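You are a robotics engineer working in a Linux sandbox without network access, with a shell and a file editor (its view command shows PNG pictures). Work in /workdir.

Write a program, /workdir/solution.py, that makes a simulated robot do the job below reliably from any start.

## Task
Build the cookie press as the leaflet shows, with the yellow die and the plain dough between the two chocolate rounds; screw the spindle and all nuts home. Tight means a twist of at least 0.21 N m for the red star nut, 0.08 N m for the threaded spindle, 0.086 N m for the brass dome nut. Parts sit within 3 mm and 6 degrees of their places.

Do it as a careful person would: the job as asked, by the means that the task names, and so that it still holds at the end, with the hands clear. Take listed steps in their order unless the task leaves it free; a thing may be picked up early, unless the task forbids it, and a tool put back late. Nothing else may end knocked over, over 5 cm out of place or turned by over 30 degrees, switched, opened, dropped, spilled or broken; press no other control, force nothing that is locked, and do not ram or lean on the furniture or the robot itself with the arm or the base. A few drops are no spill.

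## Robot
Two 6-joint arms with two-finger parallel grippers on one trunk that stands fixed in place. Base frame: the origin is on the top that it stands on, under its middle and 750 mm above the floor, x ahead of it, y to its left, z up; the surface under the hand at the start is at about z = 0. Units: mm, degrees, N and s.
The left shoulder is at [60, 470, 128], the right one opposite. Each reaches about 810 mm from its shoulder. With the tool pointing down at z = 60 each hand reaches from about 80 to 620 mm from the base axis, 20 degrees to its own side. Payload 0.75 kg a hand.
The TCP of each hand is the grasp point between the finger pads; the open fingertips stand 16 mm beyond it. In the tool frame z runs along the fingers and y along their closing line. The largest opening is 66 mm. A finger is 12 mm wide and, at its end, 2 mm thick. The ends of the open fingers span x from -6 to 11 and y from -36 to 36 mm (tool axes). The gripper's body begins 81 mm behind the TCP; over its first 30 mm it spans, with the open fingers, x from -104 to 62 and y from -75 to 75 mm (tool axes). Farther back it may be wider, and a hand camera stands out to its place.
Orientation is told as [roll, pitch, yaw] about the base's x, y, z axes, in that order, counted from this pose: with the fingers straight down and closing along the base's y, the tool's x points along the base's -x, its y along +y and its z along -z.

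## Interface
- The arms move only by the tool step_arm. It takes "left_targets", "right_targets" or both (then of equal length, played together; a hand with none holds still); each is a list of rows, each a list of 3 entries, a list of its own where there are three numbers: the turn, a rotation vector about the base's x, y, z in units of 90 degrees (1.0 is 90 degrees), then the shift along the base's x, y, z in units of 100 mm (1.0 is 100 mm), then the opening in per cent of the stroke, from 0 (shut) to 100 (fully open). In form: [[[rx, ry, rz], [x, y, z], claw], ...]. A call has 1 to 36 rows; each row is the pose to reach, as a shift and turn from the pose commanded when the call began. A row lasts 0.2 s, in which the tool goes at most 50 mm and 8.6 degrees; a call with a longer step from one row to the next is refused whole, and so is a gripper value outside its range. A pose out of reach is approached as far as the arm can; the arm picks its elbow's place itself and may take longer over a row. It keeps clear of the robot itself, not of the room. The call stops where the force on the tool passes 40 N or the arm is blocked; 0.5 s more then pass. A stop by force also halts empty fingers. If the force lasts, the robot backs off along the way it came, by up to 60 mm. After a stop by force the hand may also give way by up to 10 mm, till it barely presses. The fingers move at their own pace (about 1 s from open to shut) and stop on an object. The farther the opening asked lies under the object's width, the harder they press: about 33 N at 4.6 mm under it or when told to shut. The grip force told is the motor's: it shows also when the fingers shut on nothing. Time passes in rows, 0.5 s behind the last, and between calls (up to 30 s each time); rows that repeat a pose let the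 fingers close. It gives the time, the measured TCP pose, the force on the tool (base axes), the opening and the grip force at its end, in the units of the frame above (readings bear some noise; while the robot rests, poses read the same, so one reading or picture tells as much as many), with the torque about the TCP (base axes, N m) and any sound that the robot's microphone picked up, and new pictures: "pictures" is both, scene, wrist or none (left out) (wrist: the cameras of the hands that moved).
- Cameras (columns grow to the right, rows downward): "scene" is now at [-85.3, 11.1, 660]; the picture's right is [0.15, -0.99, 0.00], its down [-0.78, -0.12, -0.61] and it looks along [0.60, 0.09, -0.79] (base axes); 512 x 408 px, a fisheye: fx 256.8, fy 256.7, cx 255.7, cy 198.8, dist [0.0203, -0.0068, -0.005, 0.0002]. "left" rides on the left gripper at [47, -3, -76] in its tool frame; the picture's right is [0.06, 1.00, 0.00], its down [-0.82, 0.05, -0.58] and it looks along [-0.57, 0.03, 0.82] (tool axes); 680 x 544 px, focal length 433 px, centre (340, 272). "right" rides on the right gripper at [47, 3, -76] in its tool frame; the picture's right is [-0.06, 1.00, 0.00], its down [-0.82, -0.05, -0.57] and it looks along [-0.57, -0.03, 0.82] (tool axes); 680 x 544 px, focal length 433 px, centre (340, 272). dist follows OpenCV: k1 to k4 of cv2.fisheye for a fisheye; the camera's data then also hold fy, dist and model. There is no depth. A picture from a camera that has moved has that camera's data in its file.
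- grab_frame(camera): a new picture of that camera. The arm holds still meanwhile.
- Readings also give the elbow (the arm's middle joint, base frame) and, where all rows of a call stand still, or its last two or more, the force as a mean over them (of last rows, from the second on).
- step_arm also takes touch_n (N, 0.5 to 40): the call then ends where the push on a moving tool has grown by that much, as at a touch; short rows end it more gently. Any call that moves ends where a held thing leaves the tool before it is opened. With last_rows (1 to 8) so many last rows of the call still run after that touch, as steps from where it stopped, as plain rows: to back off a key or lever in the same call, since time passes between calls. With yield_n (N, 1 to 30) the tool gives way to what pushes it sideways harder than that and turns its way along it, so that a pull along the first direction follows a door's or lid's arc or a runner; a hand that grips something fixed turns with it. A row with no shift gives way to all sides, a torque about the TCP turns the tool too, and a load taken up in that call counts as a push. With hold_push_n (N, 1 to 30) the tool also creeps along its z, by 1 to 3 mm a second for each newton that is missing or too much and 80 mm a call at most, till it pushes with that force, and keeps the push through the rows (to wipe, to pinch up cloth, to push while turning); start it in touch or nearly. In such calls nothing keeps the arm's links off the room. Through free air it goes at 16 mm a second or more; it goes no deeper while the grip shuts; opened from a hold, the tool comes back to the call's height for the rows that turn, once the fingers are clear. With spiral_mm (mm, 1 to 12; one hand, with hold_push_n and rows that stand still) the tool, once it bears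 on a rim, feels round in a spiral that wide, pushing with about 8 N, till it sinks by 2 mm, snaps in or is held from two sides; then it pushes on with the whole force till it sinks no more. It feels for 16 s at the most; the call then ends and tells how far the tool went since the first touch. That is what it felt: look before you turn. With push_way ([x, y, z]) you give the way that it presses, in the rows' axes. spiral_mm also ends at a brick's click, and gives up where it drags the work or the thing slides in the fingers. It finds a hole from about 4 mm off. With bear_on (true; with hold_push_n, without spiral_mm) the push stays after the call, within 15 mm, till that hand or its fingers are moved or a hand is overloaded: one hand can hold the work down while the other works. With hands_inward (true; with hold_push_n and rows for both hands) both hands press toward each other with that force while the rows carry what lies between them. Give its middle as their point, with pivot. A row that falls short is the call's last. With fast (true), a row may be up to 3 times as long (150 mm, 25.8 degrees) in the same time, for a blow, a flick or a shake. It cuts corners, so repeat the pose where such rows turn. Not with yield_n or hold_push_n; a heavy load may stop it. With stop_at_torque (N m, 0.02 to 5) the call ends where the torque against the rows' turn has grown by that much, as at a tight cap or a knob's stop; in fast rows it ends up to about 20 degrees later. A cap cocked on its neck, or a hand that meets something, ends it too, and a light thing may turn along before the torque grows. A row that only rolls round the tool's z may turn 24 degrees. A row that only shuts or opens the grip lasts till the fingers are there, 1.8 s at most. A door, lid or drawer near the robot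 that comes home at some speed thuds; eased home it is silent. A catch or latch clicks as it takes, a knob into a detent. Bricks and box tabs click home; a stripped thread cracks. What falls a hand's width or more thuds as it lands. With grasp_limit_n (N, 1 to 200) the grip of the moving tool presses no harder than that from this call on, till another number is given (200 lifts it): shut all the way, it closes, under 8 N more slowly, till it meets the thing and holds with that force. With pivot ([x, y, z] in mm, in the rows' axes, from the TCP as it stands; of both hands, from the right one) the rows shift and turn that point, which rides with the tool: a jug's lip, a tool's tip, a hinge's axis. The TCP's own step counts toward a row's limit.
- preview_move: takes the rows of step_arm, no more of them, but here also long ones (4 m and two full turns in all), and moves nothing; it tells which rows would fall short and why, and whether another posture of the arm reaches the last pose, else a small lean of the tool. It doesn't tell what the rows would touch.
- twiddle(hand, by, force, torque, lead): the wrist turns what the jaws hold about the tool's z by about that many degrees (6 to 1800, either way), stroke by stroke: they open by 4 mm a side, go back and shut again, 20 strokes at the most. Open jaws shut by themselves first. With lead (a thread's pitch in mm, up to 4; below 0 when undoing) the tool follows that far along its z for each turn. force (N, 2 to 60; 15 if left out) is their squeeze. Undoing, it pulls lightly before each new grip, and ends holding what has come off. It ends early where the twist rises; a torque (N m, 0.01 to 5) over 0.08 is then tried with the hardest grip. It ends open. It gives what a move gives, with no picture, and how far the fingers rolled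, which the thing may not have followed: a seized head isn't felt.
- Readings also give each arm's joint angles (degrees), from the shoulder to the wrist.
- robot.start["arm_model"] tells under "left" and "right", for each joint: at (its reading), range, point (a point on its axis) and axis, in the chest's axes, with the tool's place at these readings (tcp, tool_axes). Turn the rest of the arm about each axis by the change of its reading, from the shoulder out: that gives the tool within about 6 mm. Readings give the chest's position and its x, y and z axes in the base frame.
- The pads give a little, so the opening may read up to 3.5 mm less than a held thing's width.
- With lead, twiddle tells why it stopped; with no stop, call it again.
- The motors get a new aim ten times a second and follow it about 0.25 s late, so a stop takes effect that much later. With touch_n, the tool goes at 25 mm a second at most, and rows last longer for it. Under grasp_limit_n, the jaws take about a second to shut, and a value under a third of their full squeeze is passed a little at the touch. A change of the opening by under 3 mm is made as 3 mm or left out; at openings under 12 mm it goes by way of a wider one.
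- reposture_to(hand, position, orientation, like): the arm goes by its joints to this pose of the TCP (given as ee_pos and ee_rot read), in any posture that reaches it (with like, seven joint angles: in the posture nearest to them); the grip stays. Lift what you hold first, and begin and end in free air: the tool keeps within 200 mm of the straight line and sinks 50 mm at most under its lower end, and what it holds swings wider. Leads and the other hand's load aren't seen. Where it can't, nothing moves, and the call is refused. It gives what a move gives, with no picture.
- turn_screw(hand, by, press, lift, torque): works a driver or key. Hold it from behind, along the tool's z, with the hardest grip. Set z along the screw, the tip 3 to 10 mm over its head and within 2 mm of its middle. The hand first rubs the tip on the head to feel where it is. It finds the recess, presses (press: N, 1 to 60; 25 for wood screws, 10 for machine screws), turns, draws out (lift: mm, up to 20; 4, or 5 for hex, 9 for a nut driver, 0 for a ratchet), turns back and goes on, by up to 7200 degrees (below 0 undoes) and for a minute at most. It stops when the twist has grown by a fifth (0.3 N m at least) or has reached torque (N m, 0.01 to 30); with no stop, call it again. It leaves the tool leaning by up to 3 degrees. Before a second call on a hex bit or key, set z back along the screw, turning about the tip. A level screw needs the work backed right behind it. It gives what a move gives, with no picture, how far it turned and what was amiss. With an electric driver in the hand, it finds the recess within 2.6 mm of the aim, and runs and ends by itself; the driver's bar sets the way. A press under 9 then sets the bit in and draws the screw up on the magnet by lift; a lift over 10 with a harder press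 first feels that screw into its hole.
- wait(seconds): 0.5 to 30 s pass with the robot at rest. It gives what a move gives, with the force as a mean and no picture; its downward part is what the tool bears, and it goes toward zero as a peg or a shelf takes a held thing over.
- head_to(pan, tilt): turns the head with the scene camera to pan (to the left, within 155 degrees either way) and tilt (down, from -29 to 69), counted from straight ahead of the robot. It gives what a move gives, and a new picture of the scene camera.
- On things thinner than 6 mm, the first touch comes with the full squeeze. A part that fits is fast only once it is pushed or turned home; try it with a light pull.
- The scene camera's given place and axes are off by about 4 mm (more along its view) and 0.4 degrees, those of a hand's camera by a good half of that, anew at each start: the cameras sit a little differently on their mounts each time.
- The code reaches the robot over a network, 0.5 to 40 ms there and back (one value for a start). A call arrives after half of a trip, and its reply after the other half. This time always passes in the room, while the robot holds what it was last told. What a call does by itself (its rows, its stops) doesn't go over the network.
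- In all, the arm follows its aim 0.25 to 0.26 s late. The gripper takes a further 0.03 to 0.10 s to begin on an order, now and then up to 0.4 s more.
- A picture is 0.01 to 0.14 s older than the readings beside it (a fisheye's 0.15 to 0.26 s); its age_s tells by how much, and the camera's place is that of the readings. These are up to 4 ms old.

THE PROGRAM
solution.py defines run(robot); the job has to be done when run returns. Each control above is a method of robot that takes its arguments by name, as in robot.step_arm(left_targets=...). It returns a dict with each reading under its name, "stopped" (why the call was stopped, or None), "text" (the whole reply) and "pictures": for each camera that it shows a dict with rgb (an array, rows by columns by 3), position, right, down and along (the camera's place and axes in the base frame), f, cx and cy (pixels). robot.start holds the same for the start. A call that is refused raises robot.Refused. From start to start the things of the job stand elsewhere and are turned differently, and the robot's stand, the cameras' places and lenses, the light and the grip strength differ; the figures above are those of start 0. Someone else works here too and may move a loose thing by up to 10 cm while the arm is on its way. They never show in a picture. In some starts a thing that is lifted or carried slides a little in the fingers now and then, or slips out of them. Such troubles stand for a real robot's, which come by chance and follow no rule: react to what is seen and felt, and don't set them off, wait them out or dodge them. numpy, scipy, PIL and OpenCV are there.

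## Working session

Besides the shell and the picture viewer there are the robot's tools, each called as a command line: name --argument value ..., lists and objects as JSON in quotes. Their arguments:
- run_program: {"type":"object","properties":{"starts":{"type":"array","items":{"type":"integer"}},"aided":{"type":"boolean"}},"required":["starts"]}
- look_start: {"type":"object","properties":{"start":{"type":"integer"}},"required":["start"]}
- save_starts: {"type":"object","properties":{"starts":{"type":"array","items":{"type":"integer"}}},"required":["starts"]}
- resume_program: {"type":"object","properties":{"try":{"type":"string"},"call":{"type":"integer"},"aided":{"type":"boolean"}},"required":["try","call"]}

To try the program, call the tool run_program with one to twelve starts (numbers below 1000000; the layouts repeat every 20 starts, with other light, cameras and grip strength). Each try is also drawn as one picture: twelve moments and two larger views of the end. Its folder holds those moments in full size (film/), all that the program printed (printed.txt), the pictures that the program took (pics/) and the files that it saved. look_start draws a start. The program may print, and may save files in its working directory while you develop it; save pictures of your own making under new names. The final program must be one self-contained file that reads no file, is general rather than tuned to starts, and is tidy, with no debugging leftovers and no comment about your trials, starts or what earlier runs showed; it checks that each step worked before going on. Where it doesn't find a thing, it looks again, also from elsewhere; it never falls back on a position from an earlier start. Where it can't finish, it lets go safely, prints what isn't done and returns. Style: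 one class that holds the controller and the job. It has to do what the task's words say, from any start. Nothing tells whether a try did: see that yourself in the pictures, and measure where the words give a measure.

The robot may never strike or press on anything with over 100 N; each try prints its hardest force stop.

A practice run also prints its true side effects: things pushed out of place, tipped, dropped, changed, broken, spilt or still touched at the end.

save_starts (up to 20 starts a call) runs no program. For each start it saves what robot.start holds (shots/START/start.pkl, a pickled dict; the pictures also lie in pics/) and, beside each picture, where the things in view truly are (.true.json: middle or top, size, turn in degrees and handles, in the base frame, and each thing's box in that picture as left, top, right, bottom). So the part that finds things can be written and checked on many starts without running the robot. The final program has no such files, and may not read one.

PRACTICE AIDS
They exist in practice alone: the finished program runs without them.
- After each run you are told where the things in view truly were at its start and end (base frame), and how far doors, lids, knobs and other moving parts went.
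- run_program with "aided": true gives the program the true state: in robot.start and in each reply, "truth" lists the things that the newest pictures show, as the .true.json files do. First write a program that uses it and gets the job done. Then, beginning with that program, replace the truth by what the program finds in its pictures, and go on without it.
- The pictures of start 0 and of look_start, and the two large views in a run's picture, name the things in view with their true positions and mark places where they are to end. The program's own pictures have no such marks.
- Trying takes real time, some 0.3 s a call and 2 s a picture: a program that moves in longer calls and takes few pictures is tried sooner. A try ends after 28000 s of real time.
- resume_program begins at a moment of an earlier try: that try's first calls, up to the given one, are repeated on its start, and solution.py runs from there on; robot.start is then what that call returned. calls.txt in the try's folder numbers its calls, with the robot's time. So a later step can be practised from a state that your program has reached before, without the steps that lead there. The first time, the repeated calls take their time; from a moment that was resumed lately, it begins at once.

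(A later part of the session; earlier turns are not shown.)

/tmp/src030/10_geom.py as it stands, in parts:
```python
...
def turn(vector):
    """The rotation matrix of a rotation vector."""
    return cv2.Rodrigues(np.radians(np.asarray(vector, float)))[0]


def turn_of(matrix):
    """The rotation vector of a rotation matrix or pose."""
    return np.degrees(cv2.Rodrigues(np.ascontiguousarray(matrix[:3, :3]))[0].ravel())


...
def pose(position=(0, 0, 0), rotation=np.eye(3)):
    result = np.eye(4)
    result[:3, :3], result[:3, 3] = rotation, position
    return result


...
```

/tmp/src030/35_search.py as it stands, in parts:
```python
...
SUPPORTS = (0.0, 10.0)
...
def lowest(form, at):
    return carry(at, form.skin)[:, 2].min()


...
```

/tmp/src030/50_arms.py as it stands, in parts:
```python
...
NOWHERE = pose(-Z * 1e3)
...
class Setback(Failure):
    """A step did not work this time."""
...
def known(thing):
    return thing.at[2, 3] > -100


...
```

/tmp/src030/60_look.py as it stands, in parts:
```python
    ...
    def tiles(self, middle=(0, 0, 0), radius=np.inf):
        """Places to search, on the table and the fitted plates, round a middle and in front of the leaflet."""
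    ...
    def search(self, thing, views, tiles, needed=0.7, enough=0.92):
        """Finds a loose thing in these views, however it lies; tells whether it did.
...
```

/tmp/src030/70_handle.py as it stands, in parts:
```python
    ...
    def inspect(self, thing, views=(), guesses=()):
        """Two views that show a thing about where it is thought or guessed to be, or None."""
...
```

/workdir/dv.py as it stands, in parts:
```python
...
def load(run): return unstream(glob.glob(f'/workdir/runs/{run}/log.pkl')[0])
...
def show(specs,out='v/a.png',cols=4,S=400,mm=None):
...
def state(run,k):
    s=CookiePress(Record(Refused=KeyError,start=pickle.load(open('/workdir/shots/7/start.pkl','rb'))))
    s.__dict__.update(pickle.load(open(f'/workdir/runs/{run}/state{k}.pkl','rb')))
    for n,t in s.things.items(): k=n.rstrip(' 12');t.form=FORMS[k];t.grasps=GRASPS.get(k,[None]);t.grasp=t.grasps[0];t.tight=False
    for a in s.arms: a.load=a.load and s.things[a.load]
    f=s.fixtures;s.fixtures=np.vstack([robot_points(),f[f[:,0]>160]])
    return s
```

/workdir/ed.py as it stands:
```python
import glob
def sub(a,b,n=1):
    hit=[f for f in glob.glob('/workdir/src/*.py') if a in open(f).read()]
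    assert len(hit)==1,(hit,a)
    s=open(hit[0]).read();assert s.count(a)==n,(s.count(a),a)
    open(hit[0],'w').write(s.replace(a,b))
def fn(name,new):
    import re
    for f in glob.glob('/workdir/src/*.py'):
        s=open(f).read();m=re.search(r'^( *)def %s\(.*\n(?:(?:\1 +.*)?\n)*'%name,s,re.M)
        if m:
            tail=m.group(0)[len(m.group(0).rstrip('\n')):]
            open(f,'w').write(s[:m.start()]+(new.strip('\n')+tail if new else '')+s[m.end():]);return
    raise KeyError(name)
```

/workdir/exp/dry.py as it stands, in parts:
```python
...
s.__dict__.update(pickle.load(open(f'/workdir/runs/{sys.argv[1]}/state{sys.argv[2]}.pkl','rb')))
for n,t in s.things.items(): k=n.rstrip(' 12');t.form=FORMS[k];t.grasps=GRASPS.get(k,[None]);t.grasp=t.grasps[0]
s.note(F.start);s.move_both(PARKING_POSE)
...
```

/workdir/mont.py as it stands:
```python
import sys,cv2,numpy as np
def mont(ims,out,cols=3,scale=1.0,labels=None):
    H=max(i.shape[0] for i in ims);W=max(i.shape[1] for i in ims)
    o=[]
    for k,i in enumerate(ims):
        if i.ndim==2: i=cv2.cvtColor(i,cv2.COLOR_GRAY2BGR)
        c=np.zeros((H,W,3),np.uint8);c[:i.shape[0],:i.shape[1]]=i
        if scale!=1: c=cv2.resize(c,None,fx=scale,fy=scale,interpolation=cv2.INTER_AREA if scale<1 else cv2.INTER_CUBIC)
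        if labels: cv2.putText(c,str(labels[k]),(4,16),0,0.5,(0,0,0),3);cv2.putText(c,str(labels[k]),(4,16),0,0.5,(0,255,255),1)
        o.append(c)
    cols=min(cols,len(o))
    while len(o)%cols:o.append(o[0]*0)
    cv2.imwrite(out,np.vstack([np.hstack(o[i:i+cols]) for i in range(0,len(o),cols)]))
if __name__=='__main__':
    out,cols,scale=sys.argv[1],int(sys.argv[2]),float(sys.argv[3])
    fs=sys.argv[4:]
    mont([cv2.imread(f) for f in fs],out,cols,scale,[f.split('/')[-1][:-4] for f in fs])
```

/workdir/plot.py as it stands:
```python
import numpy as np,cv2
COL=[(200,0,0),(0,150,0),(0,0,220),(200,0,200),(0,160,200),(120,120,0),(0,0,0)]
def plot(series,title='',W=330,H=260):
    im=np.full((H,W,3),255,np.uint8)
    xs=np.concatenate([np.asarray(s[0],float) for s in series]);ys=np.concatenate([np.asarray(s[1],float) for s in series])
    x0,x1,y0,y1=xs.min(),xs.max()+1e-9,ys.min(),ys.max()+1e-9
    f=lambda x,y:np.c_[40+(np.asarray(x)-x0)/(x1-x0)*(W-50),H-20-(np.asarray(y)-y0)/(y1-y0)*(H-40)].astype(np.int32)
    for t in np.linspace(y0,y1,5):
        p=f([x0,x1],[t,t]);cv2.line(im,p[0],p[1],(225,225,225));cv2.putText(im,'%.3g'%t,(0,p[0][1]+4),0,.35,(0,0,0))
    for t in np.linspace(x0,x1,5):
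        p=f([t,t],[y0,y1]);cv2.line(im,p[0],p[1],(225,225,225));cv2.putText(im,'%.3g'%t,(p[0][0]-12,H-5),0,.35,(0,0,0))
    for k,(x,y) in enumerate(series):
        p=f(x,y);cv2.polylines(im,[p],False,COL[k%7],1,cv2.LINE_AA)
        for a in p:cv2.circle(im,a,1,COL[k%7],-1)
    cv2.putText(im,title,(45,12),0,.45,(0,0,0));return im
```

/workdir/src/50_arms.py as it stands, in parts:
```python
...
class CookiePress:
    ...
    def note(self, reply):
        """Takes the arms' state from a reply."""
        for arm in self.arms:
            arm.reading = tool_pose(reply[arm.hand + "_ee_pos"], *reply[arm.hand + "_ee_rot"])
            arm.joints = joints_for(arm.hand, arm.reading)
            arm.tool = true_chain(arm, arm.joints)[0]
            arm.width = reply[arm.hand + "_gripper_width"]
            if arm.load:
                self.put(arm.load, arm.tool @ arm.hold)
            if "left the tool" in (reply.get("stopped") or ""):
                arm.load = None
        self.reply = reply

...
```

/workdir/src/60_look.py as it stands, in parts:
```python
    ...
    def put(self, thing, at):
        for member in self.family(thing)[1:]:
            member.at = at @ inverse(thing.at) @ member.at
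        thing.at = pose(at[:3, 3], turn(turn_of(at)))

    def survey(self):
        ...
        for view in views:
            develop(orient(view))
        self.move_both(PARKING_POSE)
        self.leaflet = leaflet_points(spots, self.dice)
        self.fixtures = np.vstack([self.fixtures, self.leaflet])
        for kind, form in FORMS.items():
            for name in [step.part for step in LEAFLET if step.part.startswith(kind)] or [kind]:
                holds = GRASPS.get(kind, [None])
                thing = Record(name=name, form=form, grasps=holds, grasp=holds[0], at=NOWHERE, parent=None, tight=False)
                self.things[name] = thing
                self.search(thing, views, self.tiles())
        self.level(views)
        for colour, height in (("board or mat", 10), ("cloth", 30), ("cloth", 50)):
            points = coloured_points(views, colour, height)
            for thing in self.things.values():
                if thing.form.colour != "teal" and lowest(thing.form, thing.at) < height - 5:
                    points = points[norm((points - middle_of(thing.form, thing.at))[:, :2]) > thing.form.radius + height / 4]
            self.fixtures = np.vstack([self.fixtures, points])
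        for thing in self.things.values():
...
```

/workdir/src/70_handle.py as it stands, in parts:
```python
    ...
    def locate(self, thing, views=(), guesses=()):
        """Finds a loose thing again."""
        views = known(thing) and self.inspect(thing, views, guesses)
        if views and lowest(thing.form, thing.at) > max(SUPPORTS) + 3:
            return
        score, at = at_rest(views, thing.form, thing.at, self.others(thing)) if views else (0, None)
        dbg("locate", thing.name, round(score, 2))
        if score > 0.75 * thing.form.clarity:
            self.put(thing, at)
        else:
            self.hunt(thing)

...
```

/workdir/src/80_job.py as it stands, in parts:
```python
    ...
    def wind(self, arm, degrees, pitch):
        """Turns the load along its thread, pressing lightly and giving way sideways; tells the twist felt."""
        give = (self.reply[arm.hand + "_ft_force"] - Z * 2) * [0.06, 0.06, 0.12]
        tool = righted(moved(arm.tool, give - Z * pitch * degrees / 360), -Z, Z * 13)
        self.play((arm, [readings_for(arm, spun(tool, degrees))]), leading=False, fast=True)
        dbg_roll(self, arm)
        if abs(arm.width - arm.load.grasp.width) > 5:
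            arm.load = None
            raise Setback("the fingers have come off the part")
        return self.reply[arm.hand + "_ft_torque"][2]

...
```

run_program --starts '[41,42,44,46,57,74]' --aided true

```text
start 41: the program ran to its end; ended at 1119 s after 568 calls; force stops 0; side effects: none; picture: runs/030_start41/film.png
truly, at the start (base frame, mm): cookie press base middle [418.0, 47.0, 101.0], turned -101.0 degrees; drip dish middle [317.0, -117.0, 18.0], turned -90.0 degrees; cradle plate middle [307.0, 366.0, 15.0], turned 85.0 degrees; brass die cup middle [468.0, -196.0, 25.0], turned 168.0 degrees; yellow flower die middle [317.0, -261.0, 15.0], turned -90.0 degrees; clear press barrel middle [473.0, -117.0, 50.0], turned -90.0 degrees; chocolate dough round middle [395.0, -189.0, 21.0], turned -90.0 degrees; plain dough round middle [376.0, -258.0, 21.0], turned 110.0 degrees; chocolate dough round middle [395.0, -333.0, 21.0], turned -90.0 degrees; white piston middle [473.0, -261.0, 23.0], turned -90.0 degrees; spacer tube middle [480.0, 400.0, 65.0], turned -90.0 degrees; spacer tube middle [480.0, 345.0, 65.0], turned -90.0 degrees; press bridge middle [393.0, 342.0, 20.0], turned -90.0 degrees; black hand grip middle [419.0, 484.0, 6.0], turned 83.0 degrees; red star nut middle [329.0, 219.0, 19.0], turned 54.0 degrees; red star nut middle [442.0, 365.0, 19.0], turned -87.0 degrees
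truly, at the end (base frame, mm): cookie press base middle [173.0, 58.0, 101.0], turned 2.0 degrees; drip dish middle [351.0, 32.0, 8.0], turned 103.0 degrees; cradle plate middle [305.0, 365.0, 15.0], turned 85.0 degrees; brass die cup middle [464.0, -191.0, 25.0], turned 167.0 degrees; yellow flower die middle [310.0, -246.0, 15.0], turned -90.0 degrees; clear press barrel middle [494.0, -105.0, 50.0], turned -91.0 degrees; chocolate dough round middle [395.0, -189.0, 21.0], turned -90.0 degrees; plain dough round middle [387.0, -252.0, 21.0], turned 98.0 degrees; chocolate dough round middle [395.0, -333.0, 21.0], turned -90.0 degrees; white piston middle [481.0, -271.0, 23.0], turned -96.0 degrees; spacer tube middle [480.0, 400.0, 65.0], turned -90.0 degrees; spacer tube middle [464.0, 332.0, 18.0], turned -114.0 degrees; press bridge middle [389.0, 343.0, 20.0], turned -90.0 degrees; black hand grip middle [141.0, -61.0, 6.0], turned -97.0 degrees; red star nut middle [329.0, 219.0, 19.0], turned 54.0 degrees; red star nut middle [443.0, 367.0, 19.0], turned -84.0 degrees

start 42: the program ran to its end; ended at 1173 s after 599 calls; force stops 0; side effects: none; picture: runs/030_start42/film.png
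truly, at the start (base frame, mm): cookie press base middle [337.0, 51.0, 101.0], turned -12.0 degrees; drip dish middle [317.0, -117.0, 18.0], turned -90.0 degrees; cradle plate middle [292.0, 382.0, 15.0], turned 84.0 degrees; brass die cup middle [394.0, -91.0, 25.0], turned 92.0 degrees; yellow flower die middle [307.0, -260.0, 15.0], turned -168.0 degrees; clear press barrel middle [473.0, -117.0, 50.0], turned -90.0 degrees; chocolate dough round middle [395.0, -189.0, 21.0], turned -90.0 degrees; plain dough round middle [411.0, -279.0, 21.0], turned -113.0 degrees; chocolate dough round middle [395.0, -333.0, 21.0], turned -90.0 degrees; white piston middle [523.0, -210.0, 19.0], turned -64.0 degrees; spacer tube middle [480.0, 400.0, 65.0], turned -90.0 degrees; spacer tube middle [480.0, 345.0, 65.0], turned -90.0 degrees; press bridge middle [389.0, 393.0, 20.0], turned 79.0 degrees; black hand grip middle [462.0, 194.0, 16.0], turned 151.0 degrees; red star nut middle [310.0, 213.0, 19.0], turned -90.0 degrees; red star nut middle [470.0, 443.0, 11.0], turned 85.0 degrees
truly, at the end (base frame, mm):

start 44: the program ran to its end; ended at 1161 s after 609 calls; force stops 0; side effects: none; picture: runs/030_start44/film.png
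truly, at the start (base frame, mm): cookie press base middle [293.0, 198.0, 101.0], turned -179.0 degrees; drip dish middle [267.0, -17.0, 18.0], turned -90.0 degrees; cradle plate middle [265.0, 442.0, 15.0], turned -90.0 degrees; brass die cup middle [345.0, -17.0, 25.0], turned -90.0 degrees; yellow flower die middle [267.0, -161.0, 15.0], turned -90.0 degrees; clear press barrel middle [423.0, -17.0, 50.0], turned -90.0 degrees; chocolate dough round middle [345.0, -89.0, 21.0], turned -90.0 degrees; plain dough round middle [345.0, -161.0, 21.0], turned -90.0 degrees; chocolate dough round middle [345.0, -233.0, 21.0], turned -90.0 degrees; white piston middle [422.0, -204.0, 23.0], turned -179.0 degrees; spacer tube middle [430.0, 500.0, 65.0], turned -90.0 degrees; spacer tube middle [430.0, 445.0, 65.0], turned -90.0 degrees; press bridge middle [343.0, 442.0, 20.0], turned -90.0 degrees; black hand grip middle [420.0, 317.0, 16.0], turned -90.0 degrees; red star nut middle [351.0, 569.0, 9.0], turned -177.0 degrees; red star nut middle [438.0, 542.0, 11.0], turned -149.0 degrees
truly, at the end (base frame, mm): cookie press base middle [163.0, 58.0, 101.0], turned -152.0 degrees; drip dish middle [264.0, -16.0, 18.0], turned -90.0 degrees; cradle plate middle [265.0, 442.0, 15.0], turned -90.0 degrees; brass die cup middle [341.0, -18.0, 25.0], turned -90.0 degrees; yellow flower die middle [267.0, -161.0, 15.0], turned -90.0 degrees; clear press barrel middle [423.0, -17.0, 50.0], turned -87.0 degrees; chocolate dough round middle [345.0, -89.0, 21.0], turned -90.0 degrees; plain dough round middle [381.0, -168.0, 21.0], turned -90.0 degrees; chocolate dough round middle [345.0, -233.0, 21.0], turned -90.0 degrees; white piston middle [434.0, -210.0, 23.0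], turned -178.0 degrees; spacer tube middle [117.0, 149.0, 55.0], turned 42.0 degrees; spacer tube middle [430.0, 445.0, 65.0], turned -89.0 degrees; press bridge middle [374.0, 164.0, 10.0], turned -45.0 degrees; black hand grip middle [414.0, 326.0, 16.0], turned -95.0 degrees; red star nut middle [314.0, 62.0, 9.0], turned 101.0 degrees; threaded spindle middle [431.0, 380.0, 53.0], turned -98.0 degrees

start 46: the program ran to its end; ended at 1431 s after 677 calls; force stops 0; side effects: none; picture: runs/030_start46/film.png
truly, at the start (base frame, mm): cookie press base middle [347.0, 13.0, 101.0], turned 15.0 degrees; drip dish middle [267.0, -167.0, 18.0], turned -90.0 degrees; cradle plate middle [265.0, 292.0, 15.0], turned -90.0 degrees; brass die cup middle [345.0, -167.0, 25.0], turned -90.0 degrees; yellow flower die middle [267.0, -311.0, 15.0], turned -90.0 degrees; clear press barrel middle [426.0, -143.0, 50.0], turned -154.0 degrees; chocolate dough round middle [345.0, -239.0, 21.0], turned -90.0 degrees; plain dough round middle [345.0, -311.0, 21.0], turned -90.0 degrees; chocolate dough round middle [365.0, -367.0, 21.0], turned 65.0 degrees; white piston middle [443.0, -255.0, 23.0], turned 177.0 degrees; spacer tube middle [430.0, 350.0, 65.0], turned -90.0 degrees; spacer tube middle [430.0, 295.0, 65.0], turned -90.0 degrees; press bridge middle [343.0, 292.0, 20.0], turned -90.0 degrees; black hand grip middle [414.0, 186.0, 16.0], turned -59.0 degrees; red star nut middle [259.0, 142.0, 19.0], turned -116.0 degrees; red star nut middle [280.0, 404.0, 9.0], turned 120.0 degrees
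truly, at the end (base frame, mm):

start 57: the program ran to its end; ended at 2333 s after 1744 calls; force stops 0; side effects: none; picture: runs/030_start57/film.png
truly, at the start (base frame, mm): cookie press base middle [380.0, 30.0, 101.0], turned 18.0 degrees; drip dish middle [317.0, -117.0, 18.0], turned -90.0 degrees; cradle plate middle [302.0, 352.0, 15.0], turned -90.0 degrees; brass die cup middle [395.0, -117.0, 25.0], turned -90.0 degrees; yellow flower die middle [317.0, -261.0, 15.0], turned -90.0 degrees; clear press barrel middle [467.0, -137.0, 50.0], turned 15.0 degrees; chocolate dough round middle [395.0, -189.0, 21.0], turned -90.0 degrees; plain dough round middle [395.0, -261.0, 21.0], turned -90.0 degrees; chocolate dough round middle [395.0, -333.0, 21.0], turned -90.0 degrees; white piston middle [469.0, -241.0, 23.0], turned 126.0 degrees; spacer tube middle [467.0, 410.0, 65.0], turned -90.0 degrees; spacer tube middle [467.0, 355.0, 65.0], turned -90.0 degrees; press bridge middle [371.0, 332.0, 20.0], turned 95.0 degrees; black hand grip middle [443.0, 208.0, 16.0], turned -17.0 degrees; red star nut middle [297.0, 223.0, 19.0], turned -90.0 degrees; red star nut middle [359.0, 223.0, 19.0], turned -90.0 degrees
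truly, at the end (base frame, mm): cookie press base middle [170.0, 56.0, 101.0], turned -27.0 degrees; cradle plate middle [170.0, 55.0, 57.0], turned -27.0 degrees; brass die cup middle [170.0, 54.0, 67.0], turned 5.0 degrees; clear press barrel middle [170.0, 54.0, 114.0], turned 82.0 degrees; white piston middle [170.0, 55.0, 153.0], turned 178.0 degrees; spacer tube middle [227.0, 26.0, 117.0], turned -135.0 degrees; spacer tube middle [113.0, 85.0, 117.0], turned -155.0 degrees; press bridge middle [171.0, 55.0, 182.0], turned 153.0 degrees; black hand grip middle [171.0, 55.0, 238.0], turned -65.0 degrees; red star nut middle [113.0, 84.0, 194.0], turned 169.0 degrees; red star nut middle [227.0, 27.0, 194.0], turned -149.0 degrees; threaded spindle middle [171.0, 55.0, 211.0], turned -10.0 degrees; brass dome nut middle [171.0, 55.0, 255.0], turned -67.0 degrees; blue bar die middle [317.0, -333.0, 15.0], turned -90.0 degrees; green tea towel middle [339.0, -509.0, 21.0], its own corners [[424.0, -612.0, 7.0], [305.0, -527.0, 1.0], [237.0, -426.0, 35.0], [451.0, -547.0, 18.0]], 19% lying open; press parts board middle [383.0, 316.0, 17.0], turned -90.0 degrees
The cookie press is built.

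start 74: the program ran to its end; ended at 621 s after 308 calls; force stops 0; side effects: none; picture: runs/030_start74/film.png
truly, at the start (base frame, mm): cookie press base middle [263.0, -20.0, 101.0], turned -169.0 degrees; drip dish middle [261.0, -168.0, 18.0], turned -90.0 degrees; cradle plate middle [249.0, 306.0, 15.0], turned 104.0 degrees; brass die cup middle [339.0, -168.0, 25.0], turned -90.0 degrees; yellow flower die middle [260.0, -312.0, 15.0], turned -90.0 degrees; clear press barrel middle [414.0, -215.0, 50.0], turned 41.0 degrees; chocolate dough round middle [328.0, -238.0, 21.0], turned -53.0 degrees; plain dough round middle [338.0, -312.0, 21.0], turned -90.0 degrees; chocolate dough round middle [322.0, -378.0, 21.0], turned -154.0 degrees; white piston middle [460.0, -374.0, 20.0], turned 48.0 degrees; spacer tube middle [430.0, 350.0, 65.0], turned -90.0 degrees; spacer tube middle [430.0, 295.0, 65.0], turned -90.0 degrees; press bridge middle [343.0, 292.0, 20.0], turned -90.0 degrees; black hand grip middle [396.0, 155.0, 16.0], turned 32.0 degrees; red star nut middle [260.0, 163.0, 19.0], turned -90.0 degrees; red star nut middle [311.0, 157.0, 19.0], turned -86.0 degrees
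truly, at the end (base frame, mm): cookie press base middle [163.0, 53.0, 101.0], turned 153.0 degrees; drip dish middle [163.0, 52.0, 22.0], turned -22.0 degrees; cradle plate middle [163.0, 54.0, 57.0], turned 153.0 degrees; brass die cup middle [339.0, -168.0, 25.0], turned -86.0 degrees; yellow flower die middle [339.0, -169.0, 28.0], turned -81.0 degrees; clear press barrel middle [414.0, -215.0, 50.0], turned 41.0 degrees; chocolate dough round middle [328.0, -238.0, 21.0], turned -53.0 degrees; plain dough round middle [338.0, -312.0, 21.0], turned -90.0 degrees; chocolate dough round middle [322.0, -378.0, 21.0], turned -154.0 degrees; white piston middle [460.0, -374.0, 20.0], turned 48.0 degrees; spacer tube middle [430.0, 350.0, 65.0], turned -90.0 degrees; spacer tube middle [430.0, 295.0, 65.0], turned -90.0 degrees; press bridge middle [343.0, 292.0, 20.0], turned -90.0 degrees; black hand grip middle [396.0, 155.0, 16.0], turned 32.0 degrees; red star nut middle [260.0, 163.0, 19.0], turned -90.0 degrees; red star nut middle [311.0, 157.0, 19.0], turned -86.0 degrees
Gave up: the yellow die cannot be gripped. Not in place: cup, barrel, chocolate dough 1, plain dough, chocolate dough 2, piston, spacer 1, spacer 2, bridge, star nut 1, star nut 2, spindle, hand grip, dome nut.
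```

```bash
cd /workdir; for k in 41 42 44 46; do echo "=== $k"; ./lv 030_start$k | grep -E "CHECK|SETBACK|PASS|Error|stops" | cut -c1-170; done; ./sm 030 | tail -22
```

```text
=== 41
[131 248s] PASS dish 1.89 [316.77 -30.79 123.54] [47. 15. 27. 105. 38. 6.] [-41. 39. 10. -108. 80. 105.]
[163 318s] CHECK flipped dish [126. -61. 10.] 178.0 [([127,-61,8],180)]
[172 336s] PASS dish 1.91 [360.26 -94.95 135.96] [-54. 37. 4. -141. 47. -26.] [25. 26. 26. 101. 81. -35.]
[198 394s] CHECK righted dish [351. 30. 8.] 0.0 [([351,32,8],0)]
[232 455s] CHECK dropped yellow die [309. -247. 15.] 0.0 [([310,-246,15],0)]
[266 514s] CHECK dropped cup [463. -193. 26.] 0.0 [([464,-191,25],0)]
[299 572s] CHECK dropped barrel [494. -108. 50.] 0.0 [([494,-105,50],0)]
[331 628s] CHECK dropped piston [480. -273. 24.] 0.0 [([481,-271,23],0)]
[368 702s] CHECK dropped spacer 1 [466. 331. 19.] 90.0 [([480,400,65],0),([464,332,18],90)]
[368 702s] SETBACK righting spacer 1 the spacer 1 cannot be gripped
[372 714s] CHECK again spacer 1 [466. 331. 18.] 90.0 [([480,400,65],0),([464,332,18],90)]
[372 714s] SETBACK righting spacer 1 the spacer 1 cannot be gripped
[376 723s] CHECK again spacer 1 [466. 331. 19.] 90.0 [([480,400,65],0),([464,332,18],90)]
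[382 740s] SETBACK job D star nut 1 no lift plan
[412 800s] CHECK dropped hand grip [413. 532. 11.] 9.0 [([411,533,11],11)]
[421 819s] SETBACK righting hand grip the hand grip cannot be turned over
[441 872s] CHECK again hand grip [141. -60. 7.] 0.0 [([141,-61,6],0)]
[474 932s] CHECK dropped dome nut [444. -346. 22.] 0.0 []
[506 992s] CHECK dropped plain dough [386. -253. 21.] 0.0 [([387,-252,21],0)]
[520 1014s] SETBACK job D bridge stopped in row 3 (left hand): the held thing left the tool; the commanded pose is now the measured one
[567 1116s] CHECK dropped cradle [306. 365. 16.] 0.0 [([305,365,15],0)]
=== 42
[119 247s] PASS cup 2.14 [370.12 71.42 176.73] [47. 42. -3. 128. 73. 68.] [-25. 24. 14. -97. 81. 8.]
[146 314s] CHECK flipped cup [126. -46. 15.] 180.0 [([122,-48,15],180)]
[160 337s] PASS cup 1.94 [327.84 30.22 167.52] [-36. 37. 8. -111. 92. 3.] [52. 12. 13. 69. 32. -32.]
[184 389s] CHECK righted cup [350. 46. 15.] 0.0 [([347,41,15],0)]
[217 445s] CHECK dropped dish [331. -109. 17.] 0.0 [([326,-114,18],0)]
[249 509s] CHECK dropped cradle [294. 389. 15.] 0.0 [([294,384,15],0)]
[282 574s] CHECK dropped chocolate dough 1 [376. -345. 20.] 0.0 [([395,-189,21],0),([368,-350,21],0)]
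[313 631s] CHECK dropped piston [567. -188. 14.] 0.0 [([561,-196,13],0)]
[347 692s] CHECK dropped bridge [397. 407. 20.] 0.0 [([397,402,20],0)]
[381 753s] CHECK dropped star nut 2 [461. 447. 14.] 34.0 [([310,213,19],0),([462,440,14],34)]
[403 812s] CHECK righted star nut 2 [124. -31. 8.] 0.0 [([310,213,19],0),([120,-33,9],0)]
[434 875s] CHECK dropped spindle [441. 287. 23.] 80.0 []
[474 936s] CHECK righted spindle [481. 287. 54.] 0.0 []
[508 998s] CHECK dropped dome nut [448. -191. 21.] 0.0 []
[542 1055s] CHECK dropped barrel [447. -143. 50.] 0.0 [([442,-149,50],0)]
[574 1124s] CHECK dropped spacer 1 [457. 376. 19.] 90.0 [([480,400,65],0),([458,374,26],82)]
[598 1167s] CHECK righted spacer 1 [202. 150. 55.] 0.0 []
=== 44
[114 238s] PASS star nut 1 2.01 [276.67 79.5 167.19] [-35. 16. 32. -103. 75. 5.] [55. 24. 17. 121. 49. -62.]
[154 304s] CHECK flipped star nut 1 [306. 61. 10.] 180.0 [([314,61,9],180)]
[164 323s] PASS star nut 1 2.12 [205.47 -50.4 160.55] [-54. 41. -26. -67. 89. 79.] [101. 18. 28. -92. 77. 105.]
[190 377s] CHECK righted star nut 1 [307. 61. 10.] 0.0 [([314,62,9],0)]
[222 440s] CHECK dropped cup [333. -18. 26.] 0.0 [([341,-18,25],0)]
[255 506s] CHECK dropped barrel [415. -17. 50.] 0.0 [([423,-17,50],0)]
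[291 570s] CHECK dropped spacer 2 [397. 438. 19.] 90.0 [([403,438,18],90),([430,445,65],0)]
[313 613s] CHECK righted spacer 2 [110. 151. 55.] 0.0 [([117,149,55],0),([430,445,65],0)]
[348 680s] CHECK dropped spindle [334. 334. 23.] 81.0 [([342,334,22],81)]
[394 747s] CHECK righted spindle [425. 380. 54.] 0.0 []
[428 816s] CHECK dropped dish [256. -16. 18.] 0.0 [([264,-16,18],0)]
[433 832s] SETBACK job D plain dough the plain dough is no longer there
[470 898s] CHECK dropped hand grip [408. 326. 16.] 0.0 [([414,326,16],0)]
[519 1000s] CHECK dropped piston [425. -211. 24.] 0.0 [([434,-210,23],0)]
[532 1021s] PASS bridge 2.03 [267.67 73.51 145.74] [-35. 29. 19. -92. 90. -40.] [79. 23. 28. -149. 50. -19.]
[543 1052s] SETBACK job F bridge the grip on the bridge failed
[608 1157s] CHECK dropped dome nut [404. -120. 22.] 0.0 []
=== 46
[111 234s] PASS dome nut 1.94 [268.97 -65.46 133.83] [85. 18. 40. -125. 69. -28.] [-45. 45. -9. -103. 83. 36.]
[139 298s] CHECK flipped dome nut [335. 60. 11.] 180.0 []
[151 316s] PASS dome nut 2.17 [214.83 -82.82 180.28] [-90. 27. 9. 107. 58. 48.] [37. 21. 35. 98. 95. -50.]
[184 378s] CHECK righted dome nut [334. 45. 11.] 0.0 []
[223 452s] CHECK dropped spacer 1 [484. 374. 14.] 95.0 [([489,367,15],97),([430,295,65],0)]
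[225 463s] SETBACK righting spacer 1 the spacer 1 is no longer there
[238 492s] CHECK again spacer 1 [485. 374. 15.] 84.0 [([489,367,15],97),([430,295,65],0)]
[251 519s] SETBACK righting spacer 1 the spacer 1 cannot be turned over
[251 519s] SETBACK job D spacer 1 there is no place to put the spacer 1 down
[251 519s] SETBACK free there is no place to put the spacer 1 down
[319 708s] CHECK dropped bridge [347. 305. 13.] 180.0 [([351,299,20],0)]
[331 730s] PASS bridge 2.18 [347.85 84.51 194.89] [-33. 8. 26. -99. 53. -54.] [51. 34. 8. 128. 60. 28.]
[356 787s] CHECK righted bridge [124. -76. 15.] 0.0 []
[388 849s] CHECK dropped yellow die [266. -319. 15.] 0.0 []
[420 912s] CHECK dropped chocolate dough 2 [360. -216. 21.] 0.0 []
[454 973s] CHECK dropped piston [529. -248. 13.] 128.0 []
[463 993s] PASS piston 1.69 [219.45 -121.1 130.5] [37. 17. 31. 72. 83. 41.] [-87. 23. 6. 82. 34. -13.]
[489 1057s] CHECK righted piston [396. 75. 13.] 0.0 []
[522 1121s] CHECK dropped cup [343. -167. 25.] 0.0 []
[555 1185s] CHECK dropped star nut 1 [293. 54. 9.] 0.0 []
[559 1195s] SETBACK job D spindle the spindle is no longer there
[620 1328s] CHECK dropped barrel [295. -60. 23.] 90.0 []
[642 1368s] CHECK righted barrel [185. -59. 40.] 0.0 []
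[676 1426s] CHECK dropped dish [253. -174. 18.] 0.0 []
[543 1052s] SETBACK job F bridge the grip on the bridge failed
== 030_start46 -1@73 100@210 101@378 102@519 103@787 104@849 105@912 106@1057 107@1121 108@1185 109@1197 110@1368 
[225 463s] SETBACK righting spacer 1 the spacer 1 is no longer there
[251 519s] SETBACK righting spacer 1 the spacer 1 cannot be turned over
[251 519s] SETBACK job D spacer 1 there is no place to put the spacer 1 down
[251 519s] SETBACK free there is no place to put the spacer 1 down
[559 1195s] SETBACK job D spindle the spindle is no longer there
== 030_start57 -1@74 0@216 -1@373 1@373 2@471 3@575 4@656 5@722 6@782 7@878 8@938 9@995 10@1079 11@1155 12@1217 13@1419 14@1631 15@1901 16@1957 
[121 258s] replanned False
[121 258s] SETBACK dish the dish has slid in the fingers
[199 393s] SETBACK cradle stopped in row 18 (left hand): the held thing left the tool; the commanded pose is now the measured one
[290 535s] SETBACK yellow die the yellow die is not on its seat
The cookie press is built.
== 030_start74 -1@70 0@152 -1@234 1@234 2@308 3@375 
[231 394s] SETBACK cup stopped in row 5 (right hand): the held thing left the tool; the commanded pose is now the measured one
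[257 454s] SETBACK yellow die the yellow die cannot be gripped
[267 483s] SETBACK yellow die the yellow die cannot be gripped
[277 516s] SETBACK yellow die the yellow die cannot be gripped
[287 552s] SETBACK yellow die the yellow die cannot be gripped
[297 580s] SETBACK yellow die the yellow die cannot be gripped
[307 611s] SETBACK yellow die the yellow die cannot be gripped
Gave up: the yellow die cannot be gripped. Not in place: cup, barrel, chocolate dough 1, plain dough
```

```bash
cd /workdir
./lv 030_start74 | awk -F'[][ ]' '$2>222 && $2<270' | grep -Ev "feel|settle|trim|option" | cut -c1-200
```

```text
[230 392s] gripped cup 55.0 26.9
[231 394s] ODD ['stopped in row 5 (right hand): the held thing left the tool; the commanded pose is now the measured one']
[231 394s] SETBACK cup stopped in row 5 (right hand): the held thing left the tool; the commanded pose is now the measured one
[233 396s] travel right 18 2 [87. 12. 6. -21. 48. 44.]
[235 402s] travel right 18 2 [76. 39. -46. 10. 97. 89.]
[237 407s] fit base 0.86 [-1.07 1.19 0.31 0.17 0.3 0.27] [157.1 53.14 -1.45]
[237 407s] locate base 0.86
[237 407s] travel right 18 2 [45. 16. -4. 7. 84. 43.]
[239 413s] travel right 18 1 [52. 13. 1. -10. 77. -78.]
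[241 419s] fit cup 0.51 [1.36 -3.8 -10. 2.46 -2.58 -19.21] [336.16 -169.8 50.36]
[241 419s] travel right 18 1 [51. 13. 3. -10. 75. -78.]
[243 422s] travel right 18 1 [44. 14. 1. 9. 79. 63.]
[245 428s] fit cup 0.53 [-1. 2.89 -8.71 -2.81 2.73 28.43] [335.16 -166.91 41.66]
[245 428s] travel right 18 1 [46. 12. -5. 9. 87. 67.]
[247 431s] travel right 18 1 [37. -1. 14. 8. 70. -54.]
[249 436s] fit yellow die 0.67 [-3.91 -1.02 -9.22 -8.16 -9.2 -7.09] [331.24 -167.53 43.57]
[249 436s] within yellow die [-3.97 -0.01 -11.09] 11.5
[249 436s] within yellow die [-3.97 -0.01 -11.09] 11.5
[249 436s] travel right 18 1 [48. 9. -13. -9. 97. -64.]
[251 441s] review cup 0.63
[251 441s] review yellow die 0.25
[251 441s] travel right 18 1 [50. 11. -2. -10. 82. -81.]
[253 444s] travel right 18 1 [50. 12. -3. -9. 86. -60.]
[255 447s] fit yellow die 0.47 [5.16 -2.19 6.54 -8.07 1.1 13.92] [336.41 -169.72 50.12]
[255 447s] travel right 18 1 [46. 10. -1. 10. 81. 88.]
[257 454s] fit yellow die 0.66 [2.58 -0.49 -9.1 -7.8 -1.37 1.28] [333.82 -168.01 34.47]
[257 454s] review red die 0.93
[257 454s] review chocolate dough 1 0.88
[257 454s] review barrel 1.07
[257 454s] SETBACK yellow die the yellow die cannot be gripped
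[257 454s] travel right 18 1 [46. 11. -4. 10. 83. 88.]
[259 464s] travel right 18 1 [42. -5. 19. 5. 67. -26.]
[261 469s] fit cup 0.55 [0.05 -0.18 -1.66 -0.66 -0.51 0.1] [335.21 -167.09 40.]
[261 469s] travel right 18 1 [49. 13. -3. -7. 87. -39.]
[263 473s] travel right 18 1 [46. 11. -0. 10. 79. 87.]
[265 479s] fit yellow die 0.84 [1.52 -0.88 -9.36 10.41 2.64 -0.31] [335.34 -168.9 25.11]
[265 479s] within yellow die [-0.21 -1.59 -27.91] 8.1
[265 479s] within yellow die [-0.21 -1.59 -27.91] 8.1
[265 479s] travel right 18 1 [48. 10. -10. 10. 90. 92.]
[267 483s] review cup 0.82
[267 483s] review yellow die 1.01
[267 483s] review red die 0.86
[267 483s] review chocolate dough 1 0.89
[267 483s] review plain dough 0.86
[267 483s] review barrel 0.93
[267 483s] SETBACK yellow die the yellow die cannot be gripped
[267 483s] travel right 18 1 [46. 11. -3. 10. 82. 88.]
[269 493s] travel right 18 1 [42. -5. 19. 5. 66. -26.]
```

```bash
cd /workdir && cat > /tmp/e.py <<'E'
from ed import *
sub('''            if "left the tool" in (reply.get("stopped") or ""):
                arm.load = None
''','''                if "left the tool" in (reply.get("stopped") or ""):
                    arm.load.fallen, arm.load = True, None
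''')
sub('''            arm.load = None
            raise Setback("the part has left the fingers")''','''            arm.load.fallen, arm.load = True, None
            raise Setback("the part has left the fingers")''')
sub('''        thing.at = pose(at[:3, 3], turn(turn_of(at)))''','''        thing.at, thing.fallen = pose(at[:3, 3], turn(turn_of(at))), False''')
sub('''                thing = Record(name=name, form=form, grasps=holds, grasp=holds[0], at=NOWHERE, parent=None, tight=False)
                self.things[name] = thing
                self.search(thing, views, self.tiles())''','''                self.things[name] = Record(name=name, form=form, grasps=holds, grasp=holds[0], at=NOWHERE, parent=None,
                                           fallen=False, tight=False)
                self.search(self.things[name], views, self.tiles())''')
sub('''        """Finds a loose thing again."""
        views = known(thing) and self.inspect(thing, views, guesses)
        if views and lowest(thing.form, thing.at) > max(SUPPORTS) + 3:
            return
''','''        """Finds a loose thing again; guesses are poses on the way to its seat."""
        views = known(thing) and (guesses or not thing.fallen) and self.inspect(thing, views, guesses)
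        if views and guesses:
            return
''')
E
./py /tmp/e.py; sed -i 's/t.grasp=t.grasps\[0\];t.tight=False/t.grasp=t.grasps[0];t.tight=t.fallen=False/' dv.py; sed -i 's/t.grasp=t.grasps\[0\]$/t.grasp=t.grasps[0];t.fallen=False/' exp/dry.py
./lv 030_start46 | awk -F'[][ ]' '$2>210 && $2<324' | grep -Ev "feel|settle|trim|option|travel|review" | cut -c1-200; ./lv 030_start46 | awk -F'[][ ]' '$2>554 && $2<562' | grep -Ev "feel|settle|trim|option|travel" | cut -c1-200
```

```text
[211 422s] fit spacer 1 0.16 [0.48 -0.57 -0.01 -0.29 0.17 1.26] [427.64 357.69 100.37]
[213 427s] fit spacer 1 0.23 [-6.03 2.04 -5.79 8.32 3.56 -9.03] [421.13 360.3 94.58]
[215 432s] fit spacer 1 0.15 [0.04 -0.52 -0.46 0.43 0.61 -0.94] [427.2 357.74 99.92]
[215 432s] locate spacer 1 0
[219 440s] search spacer 1 0.65 [481.52 374.73 19.15] 90.0 {0: 0.57,90: 0.65}
[223 452s] search spacer 1 0.66 [483.92 373.78 13.93] 95.0 {90: 0.66}
[223 452s] CHECK dropped spacer 1 [484. 374. 14.] 95.0 [([489,367,15],97),([430,295,65],0)]
[225 463s] fit spacer 1 0.4 [4.38 1.54 -1.17 -1.49 2.1 0.59] [541.65 387.86 8.26]
[225 463s] SETBACK righting spacer 1 the spacer 1 is no longer there
[230 474s] fit spacer 1 0.6 [0.02 0.49 -0.01 -0.16 0.65 0.48] [537.29 386.81 9.42]
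[230 474s] locate spacer 1 0.6
[234 482s] search spacer 1 0.6 [483.85 373.56 13.67] 95.0 {90: 0.52,100: 0.6}
[238 492s] search spacer 1 0.73 [484.85 373.52 15.4] 84.0 {90: 0.61,80: 0.73}
[238 492s] CHECK again spacer 1 [485. 374. 15.] 84.0 [([489,367,15],97),([430,295,65],0)]
[240 507s] fit spacer 1 0.53 [-0.87 0.33 -0.08 -0.22 0.85 -0.04] [431.01 360.22 21.07]
[250 517s] gripped spacer 1 15.6 33.1
[251 519s] SETBACK righting spacer 1 the spacer 1 cannot be turned over
[251 519s] SETBACK job D spacer 1 there is no place to put the spacer 1 down
[251 519s] SETBACK free there is no place to put the spacer 1 down
[251 519s] STATE 102 call 251
[251 519s] JOB D bridge
[253 528s] ODD ['heard: thud,thud']
[255 533s] fit bridge 0.86 [0.24 -0.6 0.07 0. 0. 0.2] [339.4 296.78 10.03]
[261 540s] gripped bridge 31.7 33.1
[271 558s] fit bridge 0.09 [0.94 0.29 -0.6 0.67 -0.26 0.03] [347.89 304.74 113.14]
[273 563s] fit bridge 0.01 [-0.5 -0.2 -0. -0.52 -0.13 -0.32] [346.46 304.25 113.73]
[275 568s] fit bridge 0.02 [-0.43 0.2 -0.46 -0.48 0.45 -0.98] [346.52 304.65 113.28]
[275 568s] locate bridge 0
[279 578s] search bridge 0.09 [315.24 290.64 9.78] 180.0 {180: 0.09}
[281 587s] search bridge 0.26 [314.9 295.3 10.46] 180.0 {180: 0.26,0: 0.21}
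[285 600s] search bridge 0.41 [305.5 339.8 26.6] 173.0 {180: 0.41,170: 0.41}
[287 608s] search bridge 0.5 [307.67 340.49 19.97] 180.0 {180: 0.5}
[291 622s] search bridge 0.38 [314.79 339.86 11.96] 180.0 {180: 0.38}
[295 633s] search bridge 0.13 [348.22 241. 19.59] 180.0 {180: 0.13}
[297 639s] search bridge 0.2 [344.81 237.79 10.27] 0.0 {0: 0.2,170: 0.2,180: 0.21}
[301 649s] search bridge 0.79 [350.02 299.8 10.7] 180.0 {180: 0.79}
[305 664s] search bridge 0.14 [350.92 245.61 10.21] 0.0 {0: 0.14,180: 0.17}
[307 674s] search bridge 0.77 [349.9 299.22 10.41] 180.0 {180: 0.77}
[311 689s] search bridge 0.26 [324.79 300.66 10.33] 180.0 {180: 0.26}
[315 700s] search bridge 0.83 [346.86 303.39 12.] 180.0 {180: 0.83}
[319 708s] search bridge 0.91 [346.6 304.65 12.7] 180.0 {180: 0.91}
[319 708s] CHECK dropped bridge [347. 305. 13.] 180.0 [([351,299,20],0)]
[321 720s] fit bridge 0.85 [0.67 -1.62 0.48 -0.01 -0. 0.08] [347.27 303.03 23.18]
[555 1185s] search star nut 1 0.85 [293.02 53.68 8.7] 0.0 {180: 0.7,0: 0.85}
[555 1185s] CHECK dropped star nut 1 [293. 54. 9.] 0.0 []
[555 1185s] STATE 108 call 555
[555 1185s] JOB D spindle
[557 1191s] review spacer 2 0.93
[557 1191s] review spindle 0.57
[559 1195s] fit spindle 0.26 [0.21 0.09 -0. -0. 0. 0.32] [408.4 441.47 16.22]
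[559 1195s] SETBACK job D spindle the spindle is no longer there
[560 1197s] STATE 109 call 560
[560 1197s] JOB D barrel
```

```bash
cd /workdir && for k in 41 42 44 46; do ./lv 030_start$k | grep -B1 "CHECK dropped" | grep search | sed 's/.*search//; s/\[[^]]*\]//' ; done | sort | cut -c1-110
```

```text
 barrel 0.73  0.0 {0: 0.73}
 barrel 0.75  0.0 {0: 0.75}
 barrel 0.79  90.0 {90: 0.79}
 barrel 0.83  0.0 {0: 0.83}
 bridge 0.91  180.0 {180: 0.91}
 bridge 0.94  0.0 {180: 0.93,0: 0.94}
 chocolate dough 1 0.9  0.0 {0: 0.9}
 chocolate dough 2 0.91  0.0 {10: 0.86,0: 0.91}
 cradle 0.96  0.0 {0: 0.96}
 cradle 0.96  0.0 {0: 0.96}
 cup 0.9  0.0 {0: 0.9}
 cup 0.93  0.0 {0: 0.93,160: 0.73,180: 0.74}
 cup 0.94  0.0 {160: 0.69,180: 0.72,0: 0.94}
 dish 0.91  0.0 {180: 0.94,20: 0.75,0: 0.91,160: 0.85}
 dish 0.93  0.0 {0: 0.93,180: 0.95,160: 0.85,170: 0.89}
 dish 0.94  0.0 {20: 0.71,180: 0.93,0: 0.94}
 dome nut 0.91  0.0 {180: 0.9,0: 0.91}
 dome nut 0.91  0.0 {180: 0.9,0: 0.91}
 dome nut 0.91  0.0 {90: 0.66,170: 0.91,180: 0.91,0: 0.91}
 hand grip 0.77  9.0 {0: 0.7,10: 0.77}
 hand grip 0.8  0.0 {20: 0.68,0: 0.8}
 piston 0.76  128.0 {130: 0.76}
 piston 0.85  0.0 {0: 0.85}
 piston 0.88  0.0 {130: 0.7,0: 0.88}
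 piston 0.88  0.0 {130: 0.78,140: 0.82,0: 0.88}
 plain dough 0.89  0.0 {0: 0.89}
 spacer 1 0.66  95.0 {90: 0.66}
 spacer 1 0.69  90.0 {90: 0.69}
 spacer 1 0.81  90.0 {90: 0.81}
 spacer 2 0.91  90.0 {90: 0.91}
 spindle 0.6  80.0 {70: 0.46,90: 0.45,80: 0.6}
 spindle 0.64  81.0 {90: 0.51,80: 0.64}
 star nut 1 0.85  0.0 {180: 0.7,0: 0.85}
 star nut 2 0.82  34.0 {10: 0.63,150: 0.68,30: 0.82}
 yellow die 0.89  0.0 {10: 0.83,0: 0.89}
 yellow die 0.89  0.0 {20: 0.67,0: 0.89}
```

```bash
cd /workdir && cat > /tmp/a.py <<'E'
from dv import *
show([('030_start46','spindle',559,559),('030_start46','spacer 1',225,240),('030_start41','spacer 1',372,372),('030_start44','bridge',533,543)],cols=4,S=400,mm=190)
E
./py /tmp/a.py; ./lv 030_start44 | awk -F'[][ ]' '$2>530 && $2<546' | cut -c1-200;  grep -h "fit spindle" runs/02[6-9]*/log.txt runs/030*/log.txt | awk '{print $5}' | sort -n | awk '{printf "%s ",$1}' | cut -c1-400
```

```text
[531 1020s] gripped bridge 31.7 33.3
[532 1021s] PASS bridge 2.03 [267.67 73.51 145.74] [-35. 29. 19. -92. 90. -40.] [79. 23. 28. -149. 50. -19.]
[532 1021s] travel left 18 2 [-35. 29. 19. -92. 90. -40.]
[534 1035s] fit bridge 0.84 [-2.98 -2.8 -0.79 -0.51 0.52 -0.95] [254.26 57.63 148.05]
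[534 1035s] travel right 18 1 [84. 17. 37. -144. 55. -21.]
[536 1044s] fit bridge 0.8 [0.7 0.41 -0.45 0.14 -0. 0.34] [254.34 57.97 146.12]
[538 1046s] feel [11.18 12.74 8.07 0.96 0.13 -0.64] 0.0 [-1.9,-5.4,2.3] 45.4
[539 1047s] feel [7.19 6.59 3.37 0.47 0.26 -0.51] 0.0 [-1.5,-6,1.5] 45.4
[540 1048s] feel [-0.84 1.56 1.99 0.22 0.01 0.] 0.0 [-1.9,-6.1,2.6] 45.4
[540 1048s] settle [-0.84 1.56 1.99 0.22 0.01 0.]
[541 1049s] settle [-1.22 0.86 0.79 0.17 0.11 0.22]
[542 1050s] settle [0.02 -0.46 -0.33 -0.16 0.17 -0.3]
[543 1052s] gripped bridge 0.0 25.9
[543 1052s] SETBACK job F bridge the grip on the bridge failed
[545 1054s] feel [-0.54 0.36 91.62 0.12 -0.04 -0.19] 0.0 [3,-1.2,-7] 31.7
0.13 0.13 0.14 0.14 0.16 0.16 0.17 0.18 0.18 0.19 0.22 0.26 0.28 0.29 0.33 0.36 0.38 0.39 0.4 0.4 0.41 0.41 0.41 0.42 0.43 0.43 0.43 0.44 0.44 0.44 0.44 0.44 0.44 0.45 0.45 0.45 0.45 0.45 0.45 0.45 0.46 0.46 0.46 0.46 0.46 0.46 0.46 0.46 0.46 0.47 0.47 0.47 0.47 0.47 0.48 0.48 0.48 0.48 0.48 0.48 0.49 0.49 0.49 0.49 0.49 0.5 0.5 0.5 0.5 0.5 0.5 0.5 0.51 0.51 0.51 0.52 0.52 0.52 0.52 0.52 0.52 0.52
```

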